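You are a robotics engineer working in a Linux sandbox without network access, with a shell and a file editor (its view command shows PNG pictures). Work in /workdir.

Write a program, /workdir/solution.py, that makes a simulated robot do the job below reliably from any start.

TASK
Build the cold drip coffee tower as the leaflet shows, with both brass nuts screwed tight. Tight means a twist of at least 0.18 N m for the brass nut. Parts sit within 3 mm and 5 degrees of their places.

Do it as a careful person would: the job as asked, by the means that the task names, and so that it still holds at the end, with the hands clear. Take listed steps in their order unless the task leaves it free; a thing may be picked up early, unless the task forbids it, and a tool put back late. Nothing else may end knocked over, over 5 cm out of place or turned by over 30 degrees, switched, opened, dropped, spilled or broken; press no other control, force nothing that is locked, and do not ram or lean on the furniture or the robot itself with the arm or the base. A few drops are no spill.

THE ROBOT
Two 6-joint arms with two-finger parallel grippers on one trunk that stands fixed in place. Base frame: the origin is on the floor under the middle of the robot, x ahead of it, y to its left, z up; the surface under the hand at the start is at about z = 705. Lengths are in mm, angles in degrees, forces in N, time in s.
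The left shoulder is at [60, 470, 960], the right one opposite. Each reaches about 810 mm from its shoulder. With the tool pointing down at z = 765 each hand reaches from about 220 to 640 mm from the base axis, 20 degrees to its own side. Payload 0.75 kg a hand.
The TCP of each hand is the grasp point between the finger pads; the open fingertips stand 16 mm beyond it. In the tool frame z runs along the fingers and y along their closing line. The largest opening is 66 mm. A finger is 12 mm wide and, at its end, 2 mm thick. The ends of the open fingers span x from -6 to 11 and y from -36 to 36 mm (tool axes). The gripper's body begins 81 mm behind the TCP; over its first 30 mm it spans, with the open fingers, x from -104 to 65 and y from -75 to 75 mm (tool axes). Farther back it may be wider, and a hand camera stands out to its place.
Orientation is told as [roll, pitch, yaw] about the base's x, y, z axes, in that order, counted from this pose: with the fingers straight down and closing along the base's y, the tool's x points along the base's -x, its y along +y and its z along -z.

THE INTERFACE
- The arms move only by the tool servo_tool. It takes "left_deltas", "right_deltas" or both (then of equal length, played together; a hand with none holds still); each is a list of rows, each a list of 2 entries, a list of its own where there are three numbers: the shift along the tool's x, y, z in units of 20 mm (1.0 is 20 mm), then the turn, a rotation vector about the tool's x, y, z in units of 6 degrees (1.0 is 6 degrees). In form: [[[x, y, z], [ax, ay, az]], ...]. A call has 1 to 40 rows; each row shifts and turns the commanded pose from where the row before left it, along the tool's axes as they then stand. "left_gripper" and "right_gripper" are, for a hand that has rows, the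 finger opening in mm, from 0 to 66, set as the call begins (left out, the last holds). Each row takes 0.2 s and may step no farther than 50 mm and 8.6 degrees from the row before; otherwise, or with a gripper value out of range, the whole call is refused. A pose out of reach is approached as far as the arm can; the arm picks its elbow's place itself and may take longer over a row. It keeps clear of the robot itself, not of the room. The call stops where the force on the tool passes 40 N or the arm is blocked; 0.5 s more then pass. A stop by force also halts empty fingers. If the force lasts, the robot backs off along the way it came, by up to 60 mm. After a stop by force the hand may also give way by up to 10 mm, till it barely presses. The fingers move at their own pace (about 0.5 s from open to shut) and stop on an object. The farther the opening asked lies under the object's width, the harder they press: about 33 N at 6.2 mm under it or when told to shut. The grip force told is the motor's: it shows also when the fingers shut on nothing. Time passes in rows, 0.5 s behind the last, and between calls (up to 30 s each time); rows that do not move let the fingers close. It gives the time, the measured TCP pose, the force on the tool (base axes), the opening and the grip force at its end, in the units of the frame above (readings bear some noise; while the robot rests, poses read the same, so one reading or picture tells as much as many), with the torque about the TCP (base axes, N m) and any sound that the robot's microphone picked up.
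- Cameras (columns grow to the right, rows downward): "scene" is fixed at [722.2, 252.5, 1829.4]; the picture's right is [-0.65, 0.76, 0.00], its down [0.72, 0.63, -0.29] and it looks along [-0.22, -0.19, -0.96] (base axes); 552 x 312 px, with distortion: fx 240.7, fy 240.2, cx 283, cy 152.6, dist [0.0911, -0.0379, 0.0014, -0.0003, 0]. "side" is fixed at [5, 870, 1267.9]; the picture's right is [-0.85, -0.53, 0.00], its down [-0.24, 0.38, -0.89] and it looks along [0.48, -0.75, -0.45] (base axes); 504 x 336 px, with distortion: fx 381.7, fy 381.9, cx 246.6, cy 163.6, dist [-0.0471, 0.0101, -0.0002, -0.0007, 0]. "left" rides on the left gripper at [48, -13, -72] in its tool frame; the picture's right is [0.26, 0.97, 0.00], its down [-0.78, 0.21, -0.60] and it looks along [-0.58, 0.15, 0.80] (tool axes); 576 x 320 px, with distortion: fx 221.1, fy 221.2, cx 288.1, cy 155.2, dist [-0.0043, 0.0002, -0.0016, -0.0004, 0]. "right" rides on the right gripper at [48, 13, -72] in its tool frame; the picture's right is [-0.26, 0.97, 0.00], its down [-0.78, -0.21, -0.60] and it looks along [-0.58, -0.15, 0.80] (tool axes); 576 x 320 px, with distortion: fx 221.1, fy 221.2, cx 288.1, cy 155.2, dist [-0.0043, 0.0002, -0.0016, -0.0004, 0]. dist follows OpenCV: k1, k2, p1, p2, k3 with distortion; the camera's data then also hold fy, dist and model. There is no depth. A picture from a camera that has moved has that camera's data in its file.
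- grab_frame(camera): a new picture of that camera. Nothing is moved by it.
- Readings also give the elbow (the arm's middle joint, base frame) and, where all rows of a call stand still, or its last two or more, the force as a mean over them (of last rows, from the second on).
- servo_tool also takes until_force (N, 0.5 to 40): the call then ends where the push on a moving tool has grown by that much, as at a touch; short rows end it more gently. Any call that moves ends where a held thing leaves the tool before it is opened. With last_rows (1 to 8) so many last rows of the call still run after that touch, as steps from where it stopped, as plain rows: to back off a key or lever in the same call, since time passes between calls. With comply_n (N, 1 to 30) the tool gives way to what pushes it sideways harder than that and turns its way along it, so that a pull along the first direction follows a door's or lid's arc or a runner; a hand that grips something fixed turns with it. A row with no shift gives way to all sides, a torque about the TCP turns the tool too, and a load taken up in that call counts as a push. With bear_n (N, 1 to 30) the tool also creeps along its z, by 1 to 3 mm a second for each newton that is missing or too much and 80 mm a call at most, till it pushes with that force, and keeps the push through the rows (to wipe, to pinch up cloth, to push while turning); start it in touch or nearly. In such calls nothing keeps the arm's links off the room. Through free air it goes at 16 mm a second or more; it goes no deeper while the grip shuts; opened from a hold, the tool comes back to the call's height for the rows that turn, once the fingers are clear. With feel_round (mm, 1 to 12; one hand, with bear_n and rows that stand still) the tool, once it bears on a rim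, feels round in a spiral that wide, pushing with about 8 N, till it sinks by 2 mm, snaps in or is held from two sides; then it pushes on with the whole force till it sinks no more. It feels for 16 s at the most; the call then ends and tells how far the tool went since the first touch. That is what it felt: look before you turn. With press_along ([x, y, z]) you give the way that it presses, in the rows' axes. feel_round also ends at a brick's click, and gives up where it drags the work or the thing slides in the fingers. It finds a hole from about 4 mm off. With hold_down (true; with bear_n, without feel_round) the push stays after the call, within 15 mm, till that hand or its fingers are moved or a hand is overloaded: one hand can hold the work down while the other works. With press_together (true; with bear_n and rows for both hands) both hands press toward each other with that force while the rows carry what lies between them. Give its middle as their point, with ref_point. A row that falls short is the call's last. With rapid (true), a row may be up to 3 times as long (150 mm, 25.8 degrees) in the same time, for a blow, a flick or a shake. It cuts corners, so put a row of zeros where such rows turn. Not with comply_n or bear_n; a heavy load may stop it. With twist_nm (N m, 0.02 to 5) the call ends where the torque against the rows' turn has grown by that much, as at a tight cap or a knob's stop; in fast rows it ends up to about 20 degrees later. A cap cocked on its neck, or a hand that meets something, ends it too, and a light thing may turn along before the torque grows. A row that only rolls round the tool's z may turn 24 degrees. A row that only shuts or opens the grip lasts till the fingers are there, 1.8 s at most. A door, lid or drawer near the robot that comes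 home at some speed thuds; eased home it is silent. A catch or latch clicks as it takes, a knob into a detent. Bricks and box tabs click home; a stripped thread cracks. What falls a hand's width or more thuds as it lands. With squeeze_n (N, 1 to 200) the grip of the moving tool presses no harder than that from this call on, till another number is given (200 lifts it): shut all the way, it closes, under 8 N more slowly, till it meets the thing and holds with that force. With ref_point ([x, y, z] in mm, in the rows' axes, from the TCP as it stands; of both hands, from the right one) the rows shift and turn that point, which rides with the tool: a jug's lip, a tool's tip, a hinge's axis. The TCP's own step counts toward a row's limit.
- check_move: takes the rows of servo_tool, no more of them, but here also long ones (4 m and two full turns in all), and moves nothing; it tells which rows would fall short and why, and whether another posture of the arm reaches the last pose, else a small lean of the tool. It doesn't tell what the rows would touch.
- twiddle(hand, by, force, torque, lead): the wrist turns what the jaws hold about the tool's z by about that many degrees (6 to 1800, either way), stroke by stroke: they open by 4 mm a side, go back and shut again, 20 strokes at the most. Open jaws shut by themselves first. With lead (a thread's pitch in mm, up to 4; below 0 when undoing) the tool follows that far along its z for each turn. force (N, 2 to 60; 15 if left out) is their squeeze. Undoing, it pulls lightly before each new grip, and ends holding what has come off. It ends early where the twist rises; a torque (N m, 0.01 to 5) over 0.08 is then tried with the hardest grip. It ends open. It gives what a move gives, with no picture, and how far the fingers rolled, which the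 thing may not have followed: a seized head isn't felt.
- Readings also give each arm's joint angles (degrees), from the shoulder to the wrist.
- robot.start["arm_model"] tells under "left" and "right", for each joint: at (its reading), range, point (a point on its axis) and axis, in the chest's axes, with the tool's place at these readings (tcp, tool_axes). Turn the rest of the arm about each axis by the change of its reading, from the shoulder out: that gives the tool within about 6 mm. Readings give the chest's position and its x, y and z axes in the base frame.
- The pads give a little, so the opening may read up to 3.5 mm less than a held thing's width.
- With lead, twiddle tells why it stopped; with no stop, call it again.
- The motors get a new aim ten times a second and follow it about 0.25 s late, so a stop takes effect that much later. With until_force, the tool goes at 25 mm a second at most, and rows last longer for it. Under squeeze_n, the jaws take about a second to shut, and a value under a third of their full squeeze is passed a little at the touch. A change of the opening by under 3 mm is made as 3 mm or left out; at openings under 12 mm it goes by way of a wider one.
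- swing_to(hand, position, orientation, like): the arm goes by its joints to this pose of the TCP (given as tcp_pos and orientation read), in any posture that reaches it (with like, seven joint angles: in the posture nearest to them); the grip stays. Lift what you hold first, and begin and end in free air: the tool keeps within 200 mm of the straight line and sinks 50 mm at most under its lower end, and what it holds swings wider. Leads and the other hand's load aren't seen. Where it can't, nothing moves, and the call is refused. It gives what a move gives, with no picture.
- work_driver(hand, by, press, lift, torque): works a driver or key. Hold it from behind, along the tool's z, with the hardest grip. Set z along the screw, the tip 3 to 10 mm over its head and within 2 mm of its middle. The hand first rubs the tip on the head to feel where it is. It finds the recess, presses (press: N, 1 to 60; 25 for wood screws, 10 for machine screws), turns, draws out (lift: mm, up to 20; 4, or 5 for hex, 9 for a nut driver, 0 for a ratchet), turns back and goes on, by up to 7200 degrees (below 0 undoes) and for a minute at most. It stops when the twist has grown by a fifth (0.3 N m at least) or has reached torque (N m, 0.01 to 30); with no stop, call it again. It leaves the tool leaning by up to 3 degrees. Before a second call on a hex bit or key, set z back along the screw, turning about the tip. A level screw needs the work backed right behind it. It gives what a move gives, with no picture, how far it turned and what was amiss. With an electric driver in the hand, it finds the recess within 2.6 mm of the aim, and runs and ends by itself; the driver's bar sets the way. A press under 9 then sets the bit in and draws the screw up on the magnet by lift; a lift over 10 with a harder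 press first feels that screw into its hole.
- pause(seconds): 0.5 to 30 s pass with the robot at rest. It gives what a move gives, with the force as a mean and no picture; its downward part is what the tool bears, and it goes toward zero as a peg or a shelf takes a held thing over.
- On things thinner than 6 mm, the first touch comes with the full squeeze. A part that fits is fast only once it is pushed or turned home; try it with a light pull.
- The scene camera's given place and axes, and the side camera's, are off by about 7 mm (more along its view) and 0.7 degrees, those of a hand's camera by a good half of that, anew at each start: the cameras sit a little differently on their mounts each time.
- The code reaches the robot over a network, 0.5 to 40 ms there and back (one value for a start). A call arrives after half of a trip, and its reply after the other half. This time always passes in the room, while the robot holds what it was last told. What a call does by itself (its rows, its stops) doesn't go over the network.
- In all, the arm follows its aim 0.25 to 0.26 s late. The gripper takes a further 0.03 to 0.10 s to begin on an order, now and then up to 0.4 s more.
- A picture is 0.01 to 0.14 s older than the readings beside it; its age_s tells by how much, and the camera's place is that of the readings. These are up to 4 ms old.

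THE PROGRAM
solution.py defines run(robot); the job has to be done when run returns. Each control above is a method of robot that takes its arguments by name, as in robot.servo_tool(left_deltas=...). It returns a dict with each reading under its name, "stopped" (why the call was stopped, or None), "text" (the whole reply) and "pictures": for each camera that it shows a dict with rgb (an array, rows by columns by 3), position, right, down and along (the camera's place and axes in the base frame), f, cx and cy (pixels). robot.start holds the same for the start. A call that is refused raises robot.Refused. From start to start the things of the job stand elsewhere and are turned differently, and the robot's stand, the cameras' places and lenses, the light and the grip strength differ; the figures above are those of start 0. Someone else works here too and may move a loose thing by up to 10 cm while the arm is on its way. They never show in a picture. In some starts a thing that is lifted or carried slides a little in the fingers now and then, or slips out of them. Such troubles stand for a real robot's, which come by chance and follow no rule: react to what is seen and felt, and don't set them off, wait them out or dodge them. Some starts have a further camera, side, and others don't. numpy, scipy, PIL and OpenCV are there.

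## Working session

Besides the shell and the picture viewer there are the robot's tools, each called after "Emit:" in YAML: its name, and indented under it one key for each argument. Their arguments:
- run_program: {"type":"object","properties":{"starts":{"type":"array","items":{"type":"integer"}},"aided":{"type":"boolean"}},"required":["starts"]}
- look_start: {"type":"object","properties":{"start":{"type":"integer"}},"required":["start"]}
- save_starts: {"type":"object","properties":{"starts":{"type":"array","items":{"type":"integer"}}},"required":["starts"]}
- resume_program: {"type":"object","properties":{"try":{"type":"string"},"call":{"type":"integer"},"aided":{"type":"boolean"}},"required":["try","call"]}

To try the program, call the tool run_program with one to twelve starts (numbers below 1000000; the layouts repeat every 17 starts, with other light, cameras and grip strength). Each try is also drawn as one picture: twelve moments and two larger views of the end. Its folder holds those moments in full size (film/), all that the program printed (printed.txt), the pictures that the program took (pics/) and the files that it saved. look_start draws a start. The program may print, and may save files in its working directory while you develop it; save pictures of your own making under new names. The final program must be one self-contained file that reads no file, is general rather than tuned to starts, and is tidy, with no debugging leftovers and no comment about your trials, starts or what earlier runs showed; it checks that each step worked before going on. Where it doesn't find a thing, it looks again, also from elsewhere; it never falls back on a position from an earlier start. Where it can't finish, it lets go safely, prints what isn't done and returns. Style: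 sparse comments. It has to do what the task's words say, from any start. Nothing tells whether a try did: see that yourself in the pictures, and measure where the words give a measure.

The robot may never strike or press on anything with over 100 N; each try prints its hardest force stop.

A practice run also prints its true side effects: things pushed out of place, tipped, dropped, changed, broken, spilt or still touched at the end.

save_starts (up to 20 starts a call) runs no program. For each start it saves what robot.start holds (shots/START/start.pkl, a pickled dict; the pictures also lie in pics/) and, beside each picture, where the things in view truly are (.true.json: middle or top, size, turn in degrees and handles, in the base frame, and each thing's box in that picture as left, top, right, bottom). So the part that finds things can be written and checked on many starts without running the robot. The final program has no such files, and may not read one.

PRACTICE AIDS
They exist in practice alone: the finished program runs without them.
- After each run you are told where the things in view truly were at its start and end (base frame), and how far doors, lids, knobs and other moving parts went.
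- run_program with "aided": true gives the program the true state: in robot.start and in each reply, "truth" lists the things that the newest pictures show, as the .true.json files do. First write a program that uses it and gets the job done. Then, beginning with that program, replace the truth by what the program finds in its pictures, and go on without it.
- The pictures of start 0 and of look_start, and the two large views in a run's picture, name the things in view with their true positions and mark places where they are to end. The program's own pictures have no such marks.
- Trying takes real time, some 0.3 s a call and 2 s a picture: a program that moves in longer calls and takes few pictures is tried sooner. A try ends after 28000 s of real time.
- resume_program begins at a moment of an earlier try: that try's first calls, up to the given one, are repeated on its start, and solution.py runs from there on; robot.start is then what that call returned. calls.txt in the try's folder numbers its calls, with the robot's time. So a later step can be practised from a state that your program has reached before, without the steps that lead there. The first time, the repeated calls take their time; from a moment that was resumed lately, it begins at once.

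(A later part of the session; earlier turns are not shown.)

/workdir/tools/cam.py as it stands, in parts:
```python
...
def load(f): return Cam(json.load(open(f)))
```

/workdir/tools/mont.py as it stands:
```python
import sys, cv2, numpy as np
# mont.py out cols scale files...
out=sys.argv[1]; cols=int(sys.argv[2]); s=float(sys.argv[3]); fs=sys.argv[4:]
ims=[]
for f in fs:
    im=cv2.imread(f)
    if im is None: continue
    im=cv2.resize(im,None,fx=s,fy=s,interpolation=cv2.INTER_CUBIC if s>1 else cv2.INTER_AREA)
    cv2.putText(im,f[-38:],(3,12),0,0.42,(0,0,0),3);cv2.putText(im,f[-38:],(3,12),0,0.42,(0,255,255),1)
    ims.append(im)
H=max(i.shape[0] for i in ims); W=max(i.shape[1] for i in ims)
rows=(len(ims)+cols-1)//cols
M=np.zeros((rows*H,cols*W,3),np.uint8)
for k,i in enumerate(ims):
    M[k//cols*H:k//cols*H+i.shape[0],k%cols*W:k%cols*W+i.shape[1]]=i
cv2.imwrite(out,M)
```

View /workdir/v/a.png

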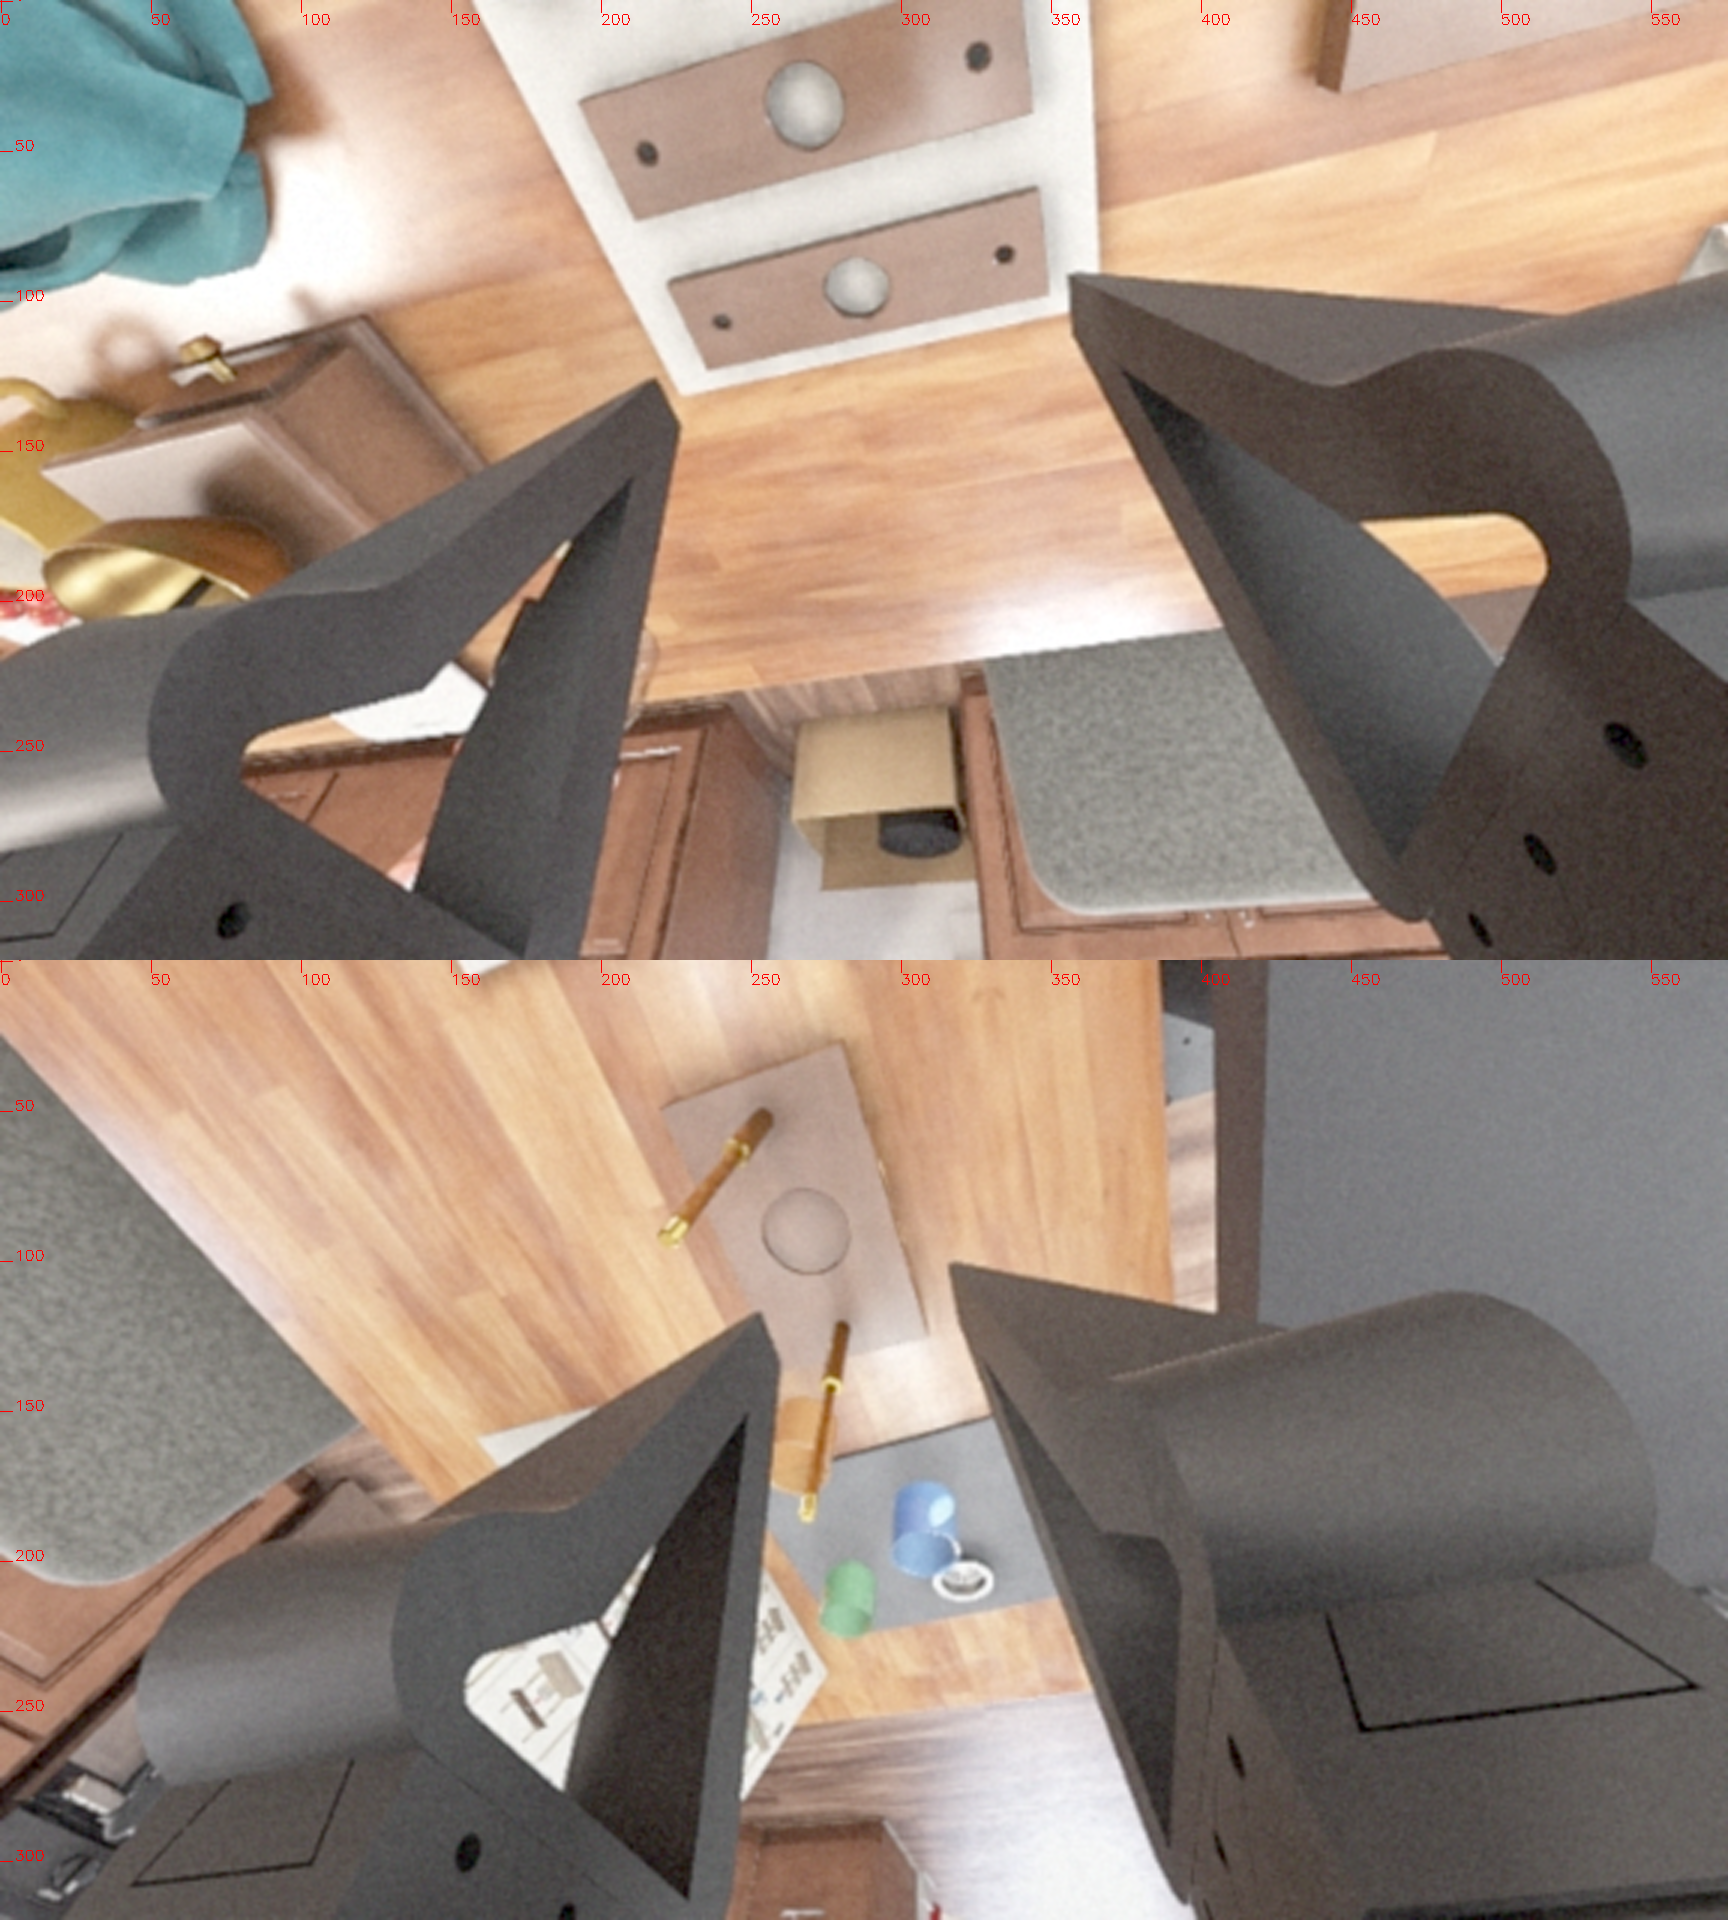

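```bash
cd /workdir && ls -la . tools dev runs && cat dev/probe_lib.py && cat tools/kin.py
```

```text
.:
total 48
drwxr-xr-x  9 agent agent 4096 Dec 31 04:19 .
drwxr-xr-x 22 root  root  4096 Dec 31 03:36 ..
drwxr-xr-x  2 agent agent 4096 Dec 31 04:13 dev
drwxr-xr-x  2 agent agent 4096 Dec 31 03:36 pics
drwxr-xr-x 14 agent agent 4096 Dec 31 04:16 runs
drwxr-xr-x 19 agent agent 4096 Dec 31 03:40 shots
-rw-r--r--  1 agent agent 4584 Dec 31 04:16 solution.py
drwxr-xr-x  3 agent agent 4096 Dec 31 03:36 start0
drwxr-xr-x  2 agent agent 4096 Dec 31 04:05 tools
drwxr-xr-x  2 agent agent 4096 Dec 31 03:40 v

dev:
total 32
drwxr-xr-x 2 agent agent 4096 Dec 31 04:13 .
drwxr-xr-x 9 agent agent 4096 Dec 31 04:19 ..
-rw-r--r-- 1 agent agent 1308 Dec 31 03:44 p1.py
-rw-r--r-- 1 agent agent 1050 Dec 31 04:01 p2.py
-rw-r--r-- 1 agent agent 1306 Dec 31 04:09 p3.py
-rw-r--r-- 1 agent agent 1058 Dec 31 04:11 p4.py
-rw-r--r-- 1 agent agent  454 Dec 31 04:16 p5.py
-rw-r--r-- 1 agent agent 2993 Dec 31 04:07 probe_lib.py

runs:
total 56
drwxr-xr-x 14 agent agent 4096 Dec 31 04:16 .
drwxr-xr-x  9 agent agent 4096 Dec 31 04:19 ..
drwxr-xr-x  3 agent agent 4096 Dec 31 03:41 002_start6
drwxr-xr-x  4 agent agent 4096 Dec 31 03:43 003_start13
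drwxr-xr-x  4 agent agent 4096 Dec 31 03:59 004_start13
drwxr-xr-x  4 agent agent 4096 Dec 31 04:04 005_start13
drwxr-xr-x  4 agent agent 4096 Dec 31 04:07 006_start13
drwxr-xr-x  4 agent agent 4096 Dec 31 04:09 007_start13
drwxr-xr-x  4 agent agent 4096 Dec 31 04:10 008_start13
drwxr-xr-x  4 agent agent 4096 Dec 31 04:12 009_start13
drwxr-xr-x  4 agent agent 4096 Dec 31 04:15 010_start13
drwxr-xr-x  4 agent agent 4096 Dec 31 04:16 011_start13
drwxr-xr-x  4 agent agent 4096 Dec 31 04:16 011_start20
drwxr-xr-x  4 agent agent 4096 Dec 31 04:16 011_start3

tools:
total 48
drwxr-xr-x 2 agent agent 4096 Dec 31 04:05 .
drwxr-xr-x 9 agent agent 4096 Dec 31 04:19 ..
-rw-r--r-- 1 agent agent  795 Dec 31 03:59 an1.py
-rw-r--r-- 1 agent agent 2014 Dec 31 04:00 an2.py
-rw-r--r-- 1 agent agent  639 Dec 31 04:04 an3.py
-rw-r--r-- 1 agent agent 1352 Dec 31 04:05 an4.py
-rw-r--r-- 1 agent agent 4406 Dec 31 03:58 ba.py
-rw-r--r-- 1 agent agent  934 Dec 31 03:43 cam.py
-rw-r--r-- 1 agent agent 1137 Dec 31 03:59 kin.py
-rw-r--r-- 1 agent agent  673 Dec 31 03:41 mont.py
-rw-r--r-- 1 agent agent  252 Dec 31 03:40 up.py
import numpy as np, time, pickle
from scipy.spatial.transform import Rotation as Rot
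R0=np.diag([-1.,1,-1])
CAM={'left':np.array([48.,-13,-72]),'right':np.array([48.,13,-72])}
def RR(o): return Rot.from_euler('xyz',o,degrees=True).as_matrix()@R0
def OO(R): return Rot.from_matrix(R@R0).as_euler('xyz',degrees=True)
def rows(p0,Ra,p1,Rb,step=30,ang=7):
    rv=Rot.from_matrix(Ra.T@Rb).as_rotvec()
    n=int(max(1,np.ceil(np.linalg.norm(p1-p0)/step),np.ceil(np.degrees(np.linalg.norm(rv))/ang)))
    out=[];R=Ra
    for i in range(n):
        out.append([[float(v) for v in R.T@(p1-p0)/n/20],[float(v) for v in np.degrees(rv)/n/6]])
        R=R@Rot.from_rotvec(rv/n).as_matrix()
    return out
LOG=[]
class H:
    def __init__(s,robot,n):
        s.r=robot;s.n=n;s.p=np.array(robot.start[n+'_tcp_pos']);s.R=RR(robot.start[n+'_orientation']);s.last=robot.start
    def rec(s,kind,r,**k):
        d={a:b for a,b in r.items() if a!='pictures'}; d.update(kind=kind,hand=s.n,cmd_p=s.p.copy(),cmd_R=s.R.copy(),**k)
        if 'time' in r: s.last=r
        LOG.append(d); return r
    def swing(s,p,o):
        r=s.r.swing_to(hand=s.n,position=[float(v) for v in p],orientation=[float(v) for v in o]);s.p=np.array(p,float);s.R=RR(o);return s.rec('swing',r)
    def go(s,p,R=None,step=30,grip=None,extra=0,**k):
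        R=s.R if R is None else R; p=np.array(p,float)
        a={s.n+'_deltas':rows(s.p,s.R,p,R,step)+[[[0,0,0],[0,0,0]]]*extra}
        if grip is not None:a[s.n+'_gripper']=grip
        r=s.r.servo_tool(**a,**k);s.p=p;s.R=R
        if r['stopped']:print('STOP',r['stopped'])
        return s.rec('go',r)
    def snap(s,tag='',cam=None):
        g=s.r.grab_frame(camera=cam or s.n)
        s.rec('pic',g,tag=tag,pic=g['pictures'][cam or s.n],cam=cam or s.n,read={a:b for a,b in s.last.items() if a not in('pictures','truth','text')});return g
    def viewpose(s,T,yaw,pitch,dist,aim=(-.45,0,.9),roll=0):
        R=RR([roll,pitch,yaw]);a=np.array(aim,float)+[0,.12 if s.n=='left' else -.12,0];d=R@a/np.linalg.norm(a)
        return np.array(T)-dist*d-R@CAM[s.n],R
    def ok(s,p,R):
        t=s.r.check_move(**{s.n+'_deltas':rows(s.p,s.R,np.array(p,float),R,60,20)})['text']
        return 'fall short' not in t
def save(robot):
    pickle.dump(dict(log=LOG,start=robot.start),open('log.pkl','wb'))
def things(r,name): return [t for t in r['truth'] if t['name']==name] if isinstance(r['truth'],list) else None
def path_rows(p,R,poses):
    out=[]
    for a,b in poses:
        out.append([[float(v) for v in R.T@(a-p)/20],[float(v) for v in np.degrees(Rot.from_matrix(R.T@b).as_rotvec())/6]]);p,R=a,b
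    return out
def play(h,poses,grip=None,**k):
    a={h.n+'_deltas':path_rows(h.p,h.R,poses)}
    if grip is not None:a[h.n+'_gripper']=grip
    r=h.r.servo_tool(**a,**k);h.p,h.R=poses[-1]
    if r['stopped']:print('STOP',r['stopped'])
    return h.rec('go',r)
def run(robot):
    np.set_printoptions(precision=2,suppress=True,linewidth=250)
    try: main(robot)
    finally: save(robot)
import numpy as np
from scipy.spatial.transform import Rotation as Rot
R0=np.diag([-1.,1,-1])
def RR(o): return Rot.from_euler('xyz',o,degrees=True).as_matrix()@R0
IDX=[0,1,3,4,5,6]
class Kin:
    def __init__(s,m):
        s.at=np.radians(np.array(m['at'])[IDX]);s.pt=np.array(m['point'])[IDX]+[0,0,960];s.ax=np.array(m['axis'])[IDX];s.ax/=np.linalg.norm(s.ax,axis=1)[:,None]
        s.tcp=np.array(m['tcp'])+[0,0,960];u,_,v=np.linalg.svd(np.array(m['tool_axes']).T);s.R=u@v
    def fk(s,q):
        R=np.eye(3);t=np.zeros(3);A=[];P=[]
        for i in range(6):
            A.append(R@s.ax[i]);P.append(R@s.pt[i]+t)
            Q=Rot.from_rotvec(s.ax[i]*(q[i]-s.at[i])).as_matrix();t=t+R@(s.pt[i]-Q@s.pt[i]);R=R@Q
        return R@s.tcp+t,R@s.R,np.array(A),np.array(P)
    def ik(s,p,R,q):
        q=q.copy()
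        for i in range(30):
            a,b,A,P=s.fk(q);J=np.r_[np.cross(A,a-P).T,A.T*200];e=np.r_[p-a,Rot.from_matrix(R@b.T).as_rotvec()*200]
            d=np.linalg.solve(J.T@J+np.eye(6)*1,J.T@e);q+=d
            if abs(d).max()<1e-6:break
        return q
def Q(r,h): return np.radians(np.array(r[h+'_joint angles'])[IDX])
```

```bash
cd /workdir && cat tools/cam.py tools/ba.py && cat shots/0/pics/000_scene.true.json | head -c 5000
```

```text
import numpy as np, json, cv2
from scipy.spatial.transform import Rotation as Rot
class Cam:
    def __init__(s,d):
        s.p=np.array(d['position'],float); R=np.array([d['right'],d['down'],d['along']],float).T
        u,_,v=np.linalg.svd(R); s.R=u@v
        s.K=np.array([[d['f'],0,d['cx']],[0,d.get('fy',d['f']),d['cy']],[0,0,1.]]); s.d=np.array(d.get('dist',[0]*5),float)
    def proj(s,X):
        X=np.atleast_2d(X); c=(X-s.p)@s.R; x=c[:,0]/c[:,2]; y=c[:,1]/c[:,2]; k1,k2,p1,p2,k3=s.d
        r=x*x+y*y; g=1+k1*r+k2*r*r+k3*r**3
        return np.c_[s.K[0,0]*(x*g+2*p1*x*y+p2*(r+2*x*x))+s.K[0,2], s.K[1,1]*(y*g+p1*(r+2*y*y)+2*p2*x*y)+s.K[1,2]]
    def ray(s,uv):
        n=cv2.undistortPoints(np.asarray(uv,float).reshape(-1,1,2),s.K,s.d).reshape(-1,2)
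        return np.c_[n,np.ones(len(n))]@s.R.T
    def plane(s,uv,z):
        r=s.ray(uv); return s.p+r*((z-s.p[2])/r[:,2])[:,None]
def load(f): return Cam(json.load(open(f)))
import sys,pickle,cv2,numpy as np,time
sys.path.insert(0,'/workdir/tools')
from cam import *
import scipy.sparse as sp, scipy.sparse.linalg as spl
def skew(v):
    z=np.zeros(len(v)); return np.stack([z,-v[:,2],v[:,1],v[:,2],z,-v[:,0],-v[:,1],v[:,0],z],1).reshape(-1,3,3)
def feats(rgb,mask):
    g=cv2.cvtColor(rgb,cv2.COLOR_RGB2GRAY); g=cv2.createCLAHE(3.0,(6,4)).apply(g)
    s=cv2.SIFT_create(1500,contrastThreshold=0.02,enable_precise_upscale=True); k,d=s.detectAndCompute(g,mask)
    d=np.sqrt(d/d.sum(1,keepdims=True))
    return np.array([q.pt for q in k]),d.astype(np.float32)
def fmask(ims):
    m=np.percentile(np.array([i.max(2) for i in ims]),80,axis=0)<135
    m=cv2.dilate(m.astype(np.uint8),np.ones((11,11))); return (255*(1-m)).astype(np.uint8)
def tracks(P,C,masks):
    F=[feats(p['pic']['rgb'],masks[p['cam']]) for p in P]
    N=[cv2.undistortPoints(f[0].reshape(-1,1,2),c.K,c.d).reshape(-1,2) for f,c in zip(F,C)]
    par={}
    def find(a):
        while par.setdefault(a,a)!=a: par[a]=par[par[a]];a=par[a]
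        return a
    for i in range(len(P)):
        dd=[np.linalg.norm(C[i].p-c.p)/150+np.linalg.norm(C[i].R[:,2]-c.R[:,2])*2 for c in C]
        for j in np.argsort(dd)[1:16]:
            S=F[i][1]@F[j][1].T; a=S.argmax(1); b=S.argmax(0); top=np.sort(S,1)[:,-2:]
            d=np.sqrt(np.maximum(2-2*top,0)); ok=(d[:,1]<.78*d[:,0])&(b[a]==np.arange(len(a)))
            ia=np.nonzero(ok)[0]; ib=a[ia]
            if len(ia)<15: continue
            E,inl=cv2.findEssentialMat(N[i][ia],N[j][ib],np.eye(3),cv2.USAC_ACCURATE,.999,0.8/221)
            if E is None or inl.sum()<14: continue
            for x,y in zip(ia[inl.ravel()>0],ib[inl.ravel()>0]): par[find((i,x))]=find((j,y))
    T={}
    for a in list(par): T.setdefault(find(a),[]).append(a)
    T=[t for t in T.values() if len({a[0] for a in t})==len(t) and len(t)>=3]
    ci=np.array([a[0] for t in T for a in t]); pi=np.array([k for k,t in enumerate(T) for a in t]); uv=np.array([N[a[0]][a[1]] for t in T for a in t])
    return ci,pi,uv
def solve(C,ci,pi,uv,it=40):
    p=np.array([c.p for c in C]);R=np.array([c.R for c in C]);p0=p.copy();R0=R.copy();n=len(C);m=pi.max()+1
    d=np.einsum('nij,nj->ni',R[ci],np.c_[uv,np.ones(len(uv))]);d/=np.linalg.norm(d,axis=1)[:,None]
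    t=np.where(d[:,2]<-.25,(705-p[ci,2])/d[:,2],1500);X=np.zeros((m,3));np.add.at(X,pi,p[ci]+d*t[:,None]);X/=np.bincount(pi)[:,None];X0=X.copy()
    for k in range(it):
        c=np.einsum('nji,nj->ni',R[ci],X[pi]-p[ci]);z=np.maximum(c[:,2],30);r=(c[:,:2]/z[:,None]-uv)*221
        e=np.linalg.norm(r,axis=1);s=max(.5,20*.75**k);w=1/np.sqrt(1+(e/s)**2)/.4
        Jp=np.zeros((len(c),2,3));Jp[:,0,0]=Jp[:,1,1]=221/z;Jp[:,:,2]=-221*c[:,:2]/z[:,None]**2
        JX=Jp@R[ci].transpose(0,2,1);Jr=JX@skew(X[pi]-p[ci])
        J=np.concatenate([-JX,Jr,JX],2)*w[:,None,None]
        col=np.concatenate([ci[:,None]*6+np.arange(6),6*n+pi[:,None]*3+np.arange(3)],1)
        A=sp.csr_matrix((J.ravel(),(np.repeat(np.arange(2*len(c)),9),np.repeat(col,2,0).ravel())),shape=(2*len(c),6*n+3*m))
        pr=np.r_[np.tile([1/15]*3+[1/.1]*3,n),np.full(3*m,1/max(30*1.3**k,30) if k<15 else 1/2000)]**2
        x=np.r_[np.c_[p-p0,Rot.from_matrix(R@R0.transpose(0,2,1)).as_rotvec()].ravel(),(X-X0).ravel()]
        g=-(A.T@(r*w[:,None]).ravel()+pr*x);Ac=A[:,:6*n];Ap=A[:,6*n:]
        V=np.zeros((m,3,3));np.add.at(V,pi,J[:,:,6:].transpose(0,2,1)@J[:,:,6:]);V+=np.eye(3)*pr[-1]
        Vi=sp.bsr_matrix((np.linalg.inv(V),np.arange(m),np.arange(m+1))).tocsr();W=(Ac.T@Ap).tocsr();WV=W@Vi
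        S=(Ac.T@Ac-WV@W.T).toarray()+np.diag(pr[:6*n]);dc=np.linalg.solve(S,g[:6*n]-WV@g[6*n:]);dx=np.r_[dc,Vi@(g[6*n:]-W.T@dc)]
        a=dx[:6*n].reshape(n,6);p+=a[:,:3];R=Rot.from_rotvec(a[:,3:]).as_matrix()@R;X+=dx[6*n:].reshape(m,3)
    print('median',np.median(e),'inl',(e<1).mean(),len(e),'percam',np.bincount(ci,e<1,n).astype(int))
    return p,R,X,e
if __name__=='__main__':
    run=sys.argv[1];D=pickle.load(open(run+'/log.pkl','rb'));P=[l for l in D['log'] if l['kind']=='pic' and l['cam'] in('left','right')]
    C=[Cam(p['pic']) for p in P];masks={h:fmask([p['pic']['rgb'] for p in P if p['cam']==h]) for h in {p['cam'] for p in P}}
    t=time.time();ci,pi,uv=tracks(P,C,masks);print(time.time()-t,flush=True);p,R,X,e=solve(C,ci,pi,uv);print(time.time()-t,flush=True)
    pickle.dump(dict(p=p,R=R,X=X,e=e,ci=ci,pi=pi,uv=uv,masks=masks),open(run+'/ba.pkl','wb'))
{"time_s": 0.0, "things": [{"name": "amber jar", "centre": [630.0, 236.0, 745.0], "size": [57.0, 57.0, 62.0], "yaw": -84.0, "tilt": 0, "foot_top_z": [714.0, 776.0], "box": [290, 198, 303, 213]}, {"name": "jar strainer", "centre": [486.0, 442.0, 719.0], "size": [58.0, 58.0, 17.0], "yaw": 34.0, "tilt": 14, "foot_top_z": [701.0, 737.0], "box": [347, 206, 360, 220]}, {"name": "grounds cup", "centre": [365.0, 391.0, 746.0], "size": [54.0, 54.0, 64.0], "yaw": 162.0, "tilt": 0, "foot_top_z": [714.0, 778.0], "box": [354, 176, 369, 190]}, {"name": "stemmed filter", "centre": [335.0, 285.0, 747.0], "size": [46.0, 46.0, 66.0], "yaw": -166.0, "tilt": 0, "foot_top_z": [714.0, 780.0], "box": [339, 161, 349, 170]}, {"name": "drip spreader", "centre": [513.0, 351.0, 721.0], "size": [54.0, 54.0, 15.0], "yaw": 73.0, "tilt": 0, "foot_top_z": [714.0, 729.0], "box": [326, 197, 338, 210]}, {"name": "water tank", "centre": [642.0, 139.0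, 742.0], "size": [57.0, 57.0, 74.0], "yaw": 143.0, "tilt": 0, "foot_top_z": [705.0, 779.0], "box": [272, 185, 285, 200]}, {"name": "needle valve", "centre": [348.0, -260.0, 764.0], "size": [14.0, 14.0, 100.0], "yaw": -88.0, "tilt": 0, "foot_top_z": [714.0, 814.0], "box": [254, 89, 259, 100]}, {"name": "tank lid", "centre": [329.0, -336.0, 721.0], "size": [57.0, 57.0, 15.0], "yaw": 145.0, "tilt": 0, "foot_top_z": [714.0, 729.0], "box": [244, 84, 255, 94]}, {"name": "tower shelf", "centre": [594.0, -335.0, 719.0], "size": [190.0, 54.0, 10.0], "yaw": -93.0, "tilt": 0, "foot_top_z": [714.0, 724.0], "box": [197, 109, 230, 141]}, {"name": "brass sleeve", "centre": [433.0, -248.0, 756.0], "size": [18.0, 18.0, 84.0], "yaw": -88.0, "tilt": 0, "foot_top_z": [714.0, 798.0], "box": [245, 104, 250, 114]}, {"name": "tower shelf", "centre": [513.0, -330.0, 719.0], "size": [190.0, 54.0, 10.0], "yaw": -88.0, "tilt": 0, "foot_top_z": [714.0, 724.0], "box": [208, 100, 243, 130]}, {"name": "brass sleeve", "centre": [436.0, -363.0, 756.0], "size": [18.0, 18.0, 84.0], "yaw": -88.0, "tilt": 0, "foot_top_z": [714.0, 798.0], "box": [227, 91, 233, 101]}, {"name": "brass nut", "centre": [611.0, -189.0, 713.0], "size": [29.0, 29.0, 16.0], "yaw": -128.0, "tilt": 0, "foot_top_z": [705.0, 721.0], "box": [229, 142, 235, 149]}, {"name": "brass nut", "centre": [392.0, -417.0, 722.0], "size": [29.0, 29.0, 16.0], "yaw": 147.0, "tilt": 0, "foot_top_z": [714.0, 730.0], "box": [227, 85, 233, 91]}, {"name": "glassware board", "centre": [497.0, 305.0, 709.0], "size": [245.0, 340.0, 9.0], "yaw": -90.0, "tilt": 0, "foot_top_z": [705.0, 714.0], "box": [282, 151, 367, 243]}, {"name": "drip tower base", "centre": [522.0, -10.0, 817.0], "size": [200.0, 120.0, 223.0], "yaw": -90.0, "tilt": 0, "foot_top_z": [705.0, 928.0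], "box": [248, 128, 296, 177]}]}
```

```bash
cd /workdir && python tools/mont.py v/m0.png 2 2 start0/pics/000_scene.png start0/pics/000_side.png start0/pics/000_left.png start0/pics/000_right.png; ls runs/004_start13/pics | head -100; python - <<'E'
import pickle
D=pickle.load(open('runs/004_start13/log.pkl','rb'))
P=[l for l in D['log'] if l['kind']=='pic']
print([(i,p['cam'],p['tag']) for i,p in enumerate(P)])
for t in D['start']['truth']: print(t)
E
```

```text
000_left.json
000_left.png
000_right.json
000_right.png
000_scene.json
000_scene.png
000_side.json
000_side.png
007_left.json
007_left.png
010_left.json
010_left.png
016_left.json
016_left.png
020_left.json
020_left.png
024_left.json
024_left.png
028_left.json
028_left.png
032_left.json
032_left.png
036_left.json
036_left.png
041_left.json
041_left.png
046_left.json
046_left.png
050_left.json
050_left.png
054_left.json
054_left.png
059_left.json
059_left.png
062_left.json
062_left.png
065_left.json
065_left.png
072_left.json
072_left.png
075_left.json
075_left.png
078_left.json
078_left.png
083_left.json
083_left.png
086_left.json
086_left.png
089_left.json
089_left.png
093_left.json
093_left.png
096_left.json
096_left.png
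100_left.json
100_left.png
103_left.json
103_left.png
108_left.json
108_left.png
123_right.json
123_right.png
126_right.json
126_right.png
130_right.json
130_right.png
135_right.json
135_right.png
142_right.json
142_right.png
147_right.json
147_right.png
150_right.json
150_right.png
154_right.json
154_right.png
159_right.json
159_right.png
163_right.json
163_right.png
169_right.json
169_right.png
174_right.json
174_right.png
179_right.json
179_right.png
187_right.json
187_right.png
192_right.json
192_right.png
197_right.json
197_right.png
201_right.json
201_right.png
204_right.json
204_right.png
211_right.json
211_right.png
215_right.json
215_right.png
[(0, 'left', 'base'), (1, 'left', 'base'), (2, 'left', 'base'), (3, 'left', 'base'), (4, 'left', 'base'), (5, 'left', 'base'), (6, 'left', 'base'), (7, 'left', 'base'), (8, 'left', 'base'), (9, 'left', 'base'), (10, 'left', 'base'), (11, 'left', 'base'), (12, 'left', 'base'), (13, 'left', 'base'), (14, 'left', 'base'), (15, 'left', 'base'), (16, 'left', 'base'), (17, 'left', 'base'), (18, 'left', 'base'), (19, 'left', 'base'), (20, 'left', 'base'), (21, 'left', 'base'), (22, 'left', 'base'), (23, 'left', 'base'), (24, 'left', 'base'), (25, 'left', 'base'), (26, 'right', 'base'), (27, 'right', 'base'), (28, 'right', 'base'), (29, 'right', 'base'), (30, 'right', 'base'), (31, 'right', 'base'), (32, 'right', 'base'), (33, 'right', 'base'), (34, 'right', 'base'), (35, 'right', 'base'), (36, 'right', 'base'), (37, 'right', 'base'), (38, 'right', 'base'), (39, 'right', 'base'), (40, 'right', 'base'), (41, 'right', 'base'), (42, 'right', 'base'), (43, 'right', 'base'), (44, 'right', 'base'), (45, 'right', 'base'), (46, 'right', 'base'), (47, 'right', 'base'), (48, 'right', 'base'), (49, 'right', 'base'), (50, 'right', 'base'), (51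, 'right', 'base'), (52, 'left', 'jar'), (53, 'left', 'tank'), (54, 'left', 'tank'), (55, 'left', 'tank'), (56, 'left', 'tank'), (57, 'left', 'cup'), (58, 'left', 'cup'), (59, 'left', 'cup'), (60, 'left', 'cup'), (61, 'left', 'strainer'), (62, 'left', 'strainer'), (63, 'left', 'strainer'), (64, 'left', 'strainer'), (65, 'left', 'filter'), (66, 'left', 'filter'), (67, 'left', 'filter'), (68, 'right', 'valve'), (69, 'right', 'valve'), (70, 'right', 'sleeve'), (71, 'right', 'sleeve'), (72, 'right', 'sleeve'), (73, 'right', 'nut'), (74, 'right', 'nut'), (75, 'right', 'nut'), (76, 'right', 'nut'), (77, 'right', 'shelf'), (78, 'right', 'shelf'), (79, 'right', 'shelf'), (80, 'right', 'shelf')]
{'name': 'amber jar', 'centre': [489.0, 206.0, 736.0], 'size': [57.0, 57.0, 62.0], 'yaw': -84.0, 'tilt': 0, 'foot_top_z': [705.0, 767.0]}
{'name': 'jar strainer', 'centre': [397.0, 412.0, 722.0], 'size': [58.0, 58.0, 17.0], 'yaw': -42.0, 'tilt': 0, 'foot_top_z': [714.0, 731.0]}
{'name': 'grounds cup', 'centre': [506.0, 388.0, 746.0], 'size': [54.0, 54.0, 64.0], 'yaw': -3.0, 'tilt': 0, 'foot_top_z': [714.0, 778.0]}
{'name': 'stemmed filter', 'centre': [299.0, 346.0, 747.0], 'size': [46.0, 46.0, 66.0], 'yaw': 104.0, 'tilt': 0, 'foot_top_z': [714.0, 780.0]}
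{'name': 'drip spreader', 'centre': [226.0, 241.0, 720.0], 'size': [54.0, 54.0, 15.0], 'yaw': 139.0, 'tilt': 20, 'foot_top_z': [699.0, 740.0]}
{'name': 'water tank', 'centre': [409.0, 305.0, 751.0], 'size': [57.0, 57.0, 74.0], 'yaw': -86.0, 'tilt': 0, 'foot_top_z': [714.0, 788.0]}
{'name': 'needle valve', 'centre': [269.0, -202.0, 764.0], 'size': [14.0, 14.0, 100.0], 'yaw': -90.0, 'tilt': 0, 'foot_top_z': [714.0, 814.0]}
{'name': 'tank lid', 'centre': [221.0, -361.0, 721.0], 'size': [57.0, 57.0, 15.0], 'yaw': -33.0, 'tilt': 23, 'foot_top_z': [699.0, 743.0]}
{'name': 'tower shelf', 'centre': [519.0, -277.0, 719.0], 'size': [190.0, 54.0, 10.0], 'yaw': -90.0, 'tilt': 0, 'foot_top_z': [714.0, 724.0]}
{'name': 'brass sleeve', 'centre': [354.0, -192.0, 756.0], 'size': [18.0, 18.0, 84.0], 'yaw': -90.0, 'tilt': 0, 'foot_top_z': [714.0, 798.0]}
{'name': 'tower shelf', 'centre': [432.0, -277.0, 719.0], 'size': [190.0, 54.0, 10.0], 'yaw': -90.0, 'tilt': 0, 'foot_top_z': [714.0, 724.0]}
{'name': 'brass sleeve', 'centre': [354.0, -307.0, 756.0], 'size': [18.0, 18.0, 84.0], 'yaw': -90.0, 'tilt': 0, 'foot_top_z': [714.0, 798.0]}
{'name': 'brass nut', 'centre': [305.0, -408.0, 717.0], 'size': [29.0, 29.0, 16.0], 'yaw': -46.0, 'tilt': 41, 'foot_top_z': [697.0, 736.0]}
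{'name': 'brass nut', 'centre': [354.0, -364.0, 722.0], 'size': [29.0, 29.0, 16.0], 'yaw': -90.0, 'tilt': 0, 'foot_top_z': [714.0, 730.0]}
{'name': 'tower parts board', 'centre': [394.0, -277.0, 719.0], 'size': [245.0, 340.0, 29.0], 'yaw': -90.0, 'tilt': 0, 'foot_top_z': [705.0, 734.0]}
{'name': 'drip tower base', 'centre': [422.0, 40.0, 817.0], 'size': [200.0, 120.0, 223.0], 'yaw': -90.0, 'tilt': 0, 'foot_top_z': [705.0, 928.0]}
```

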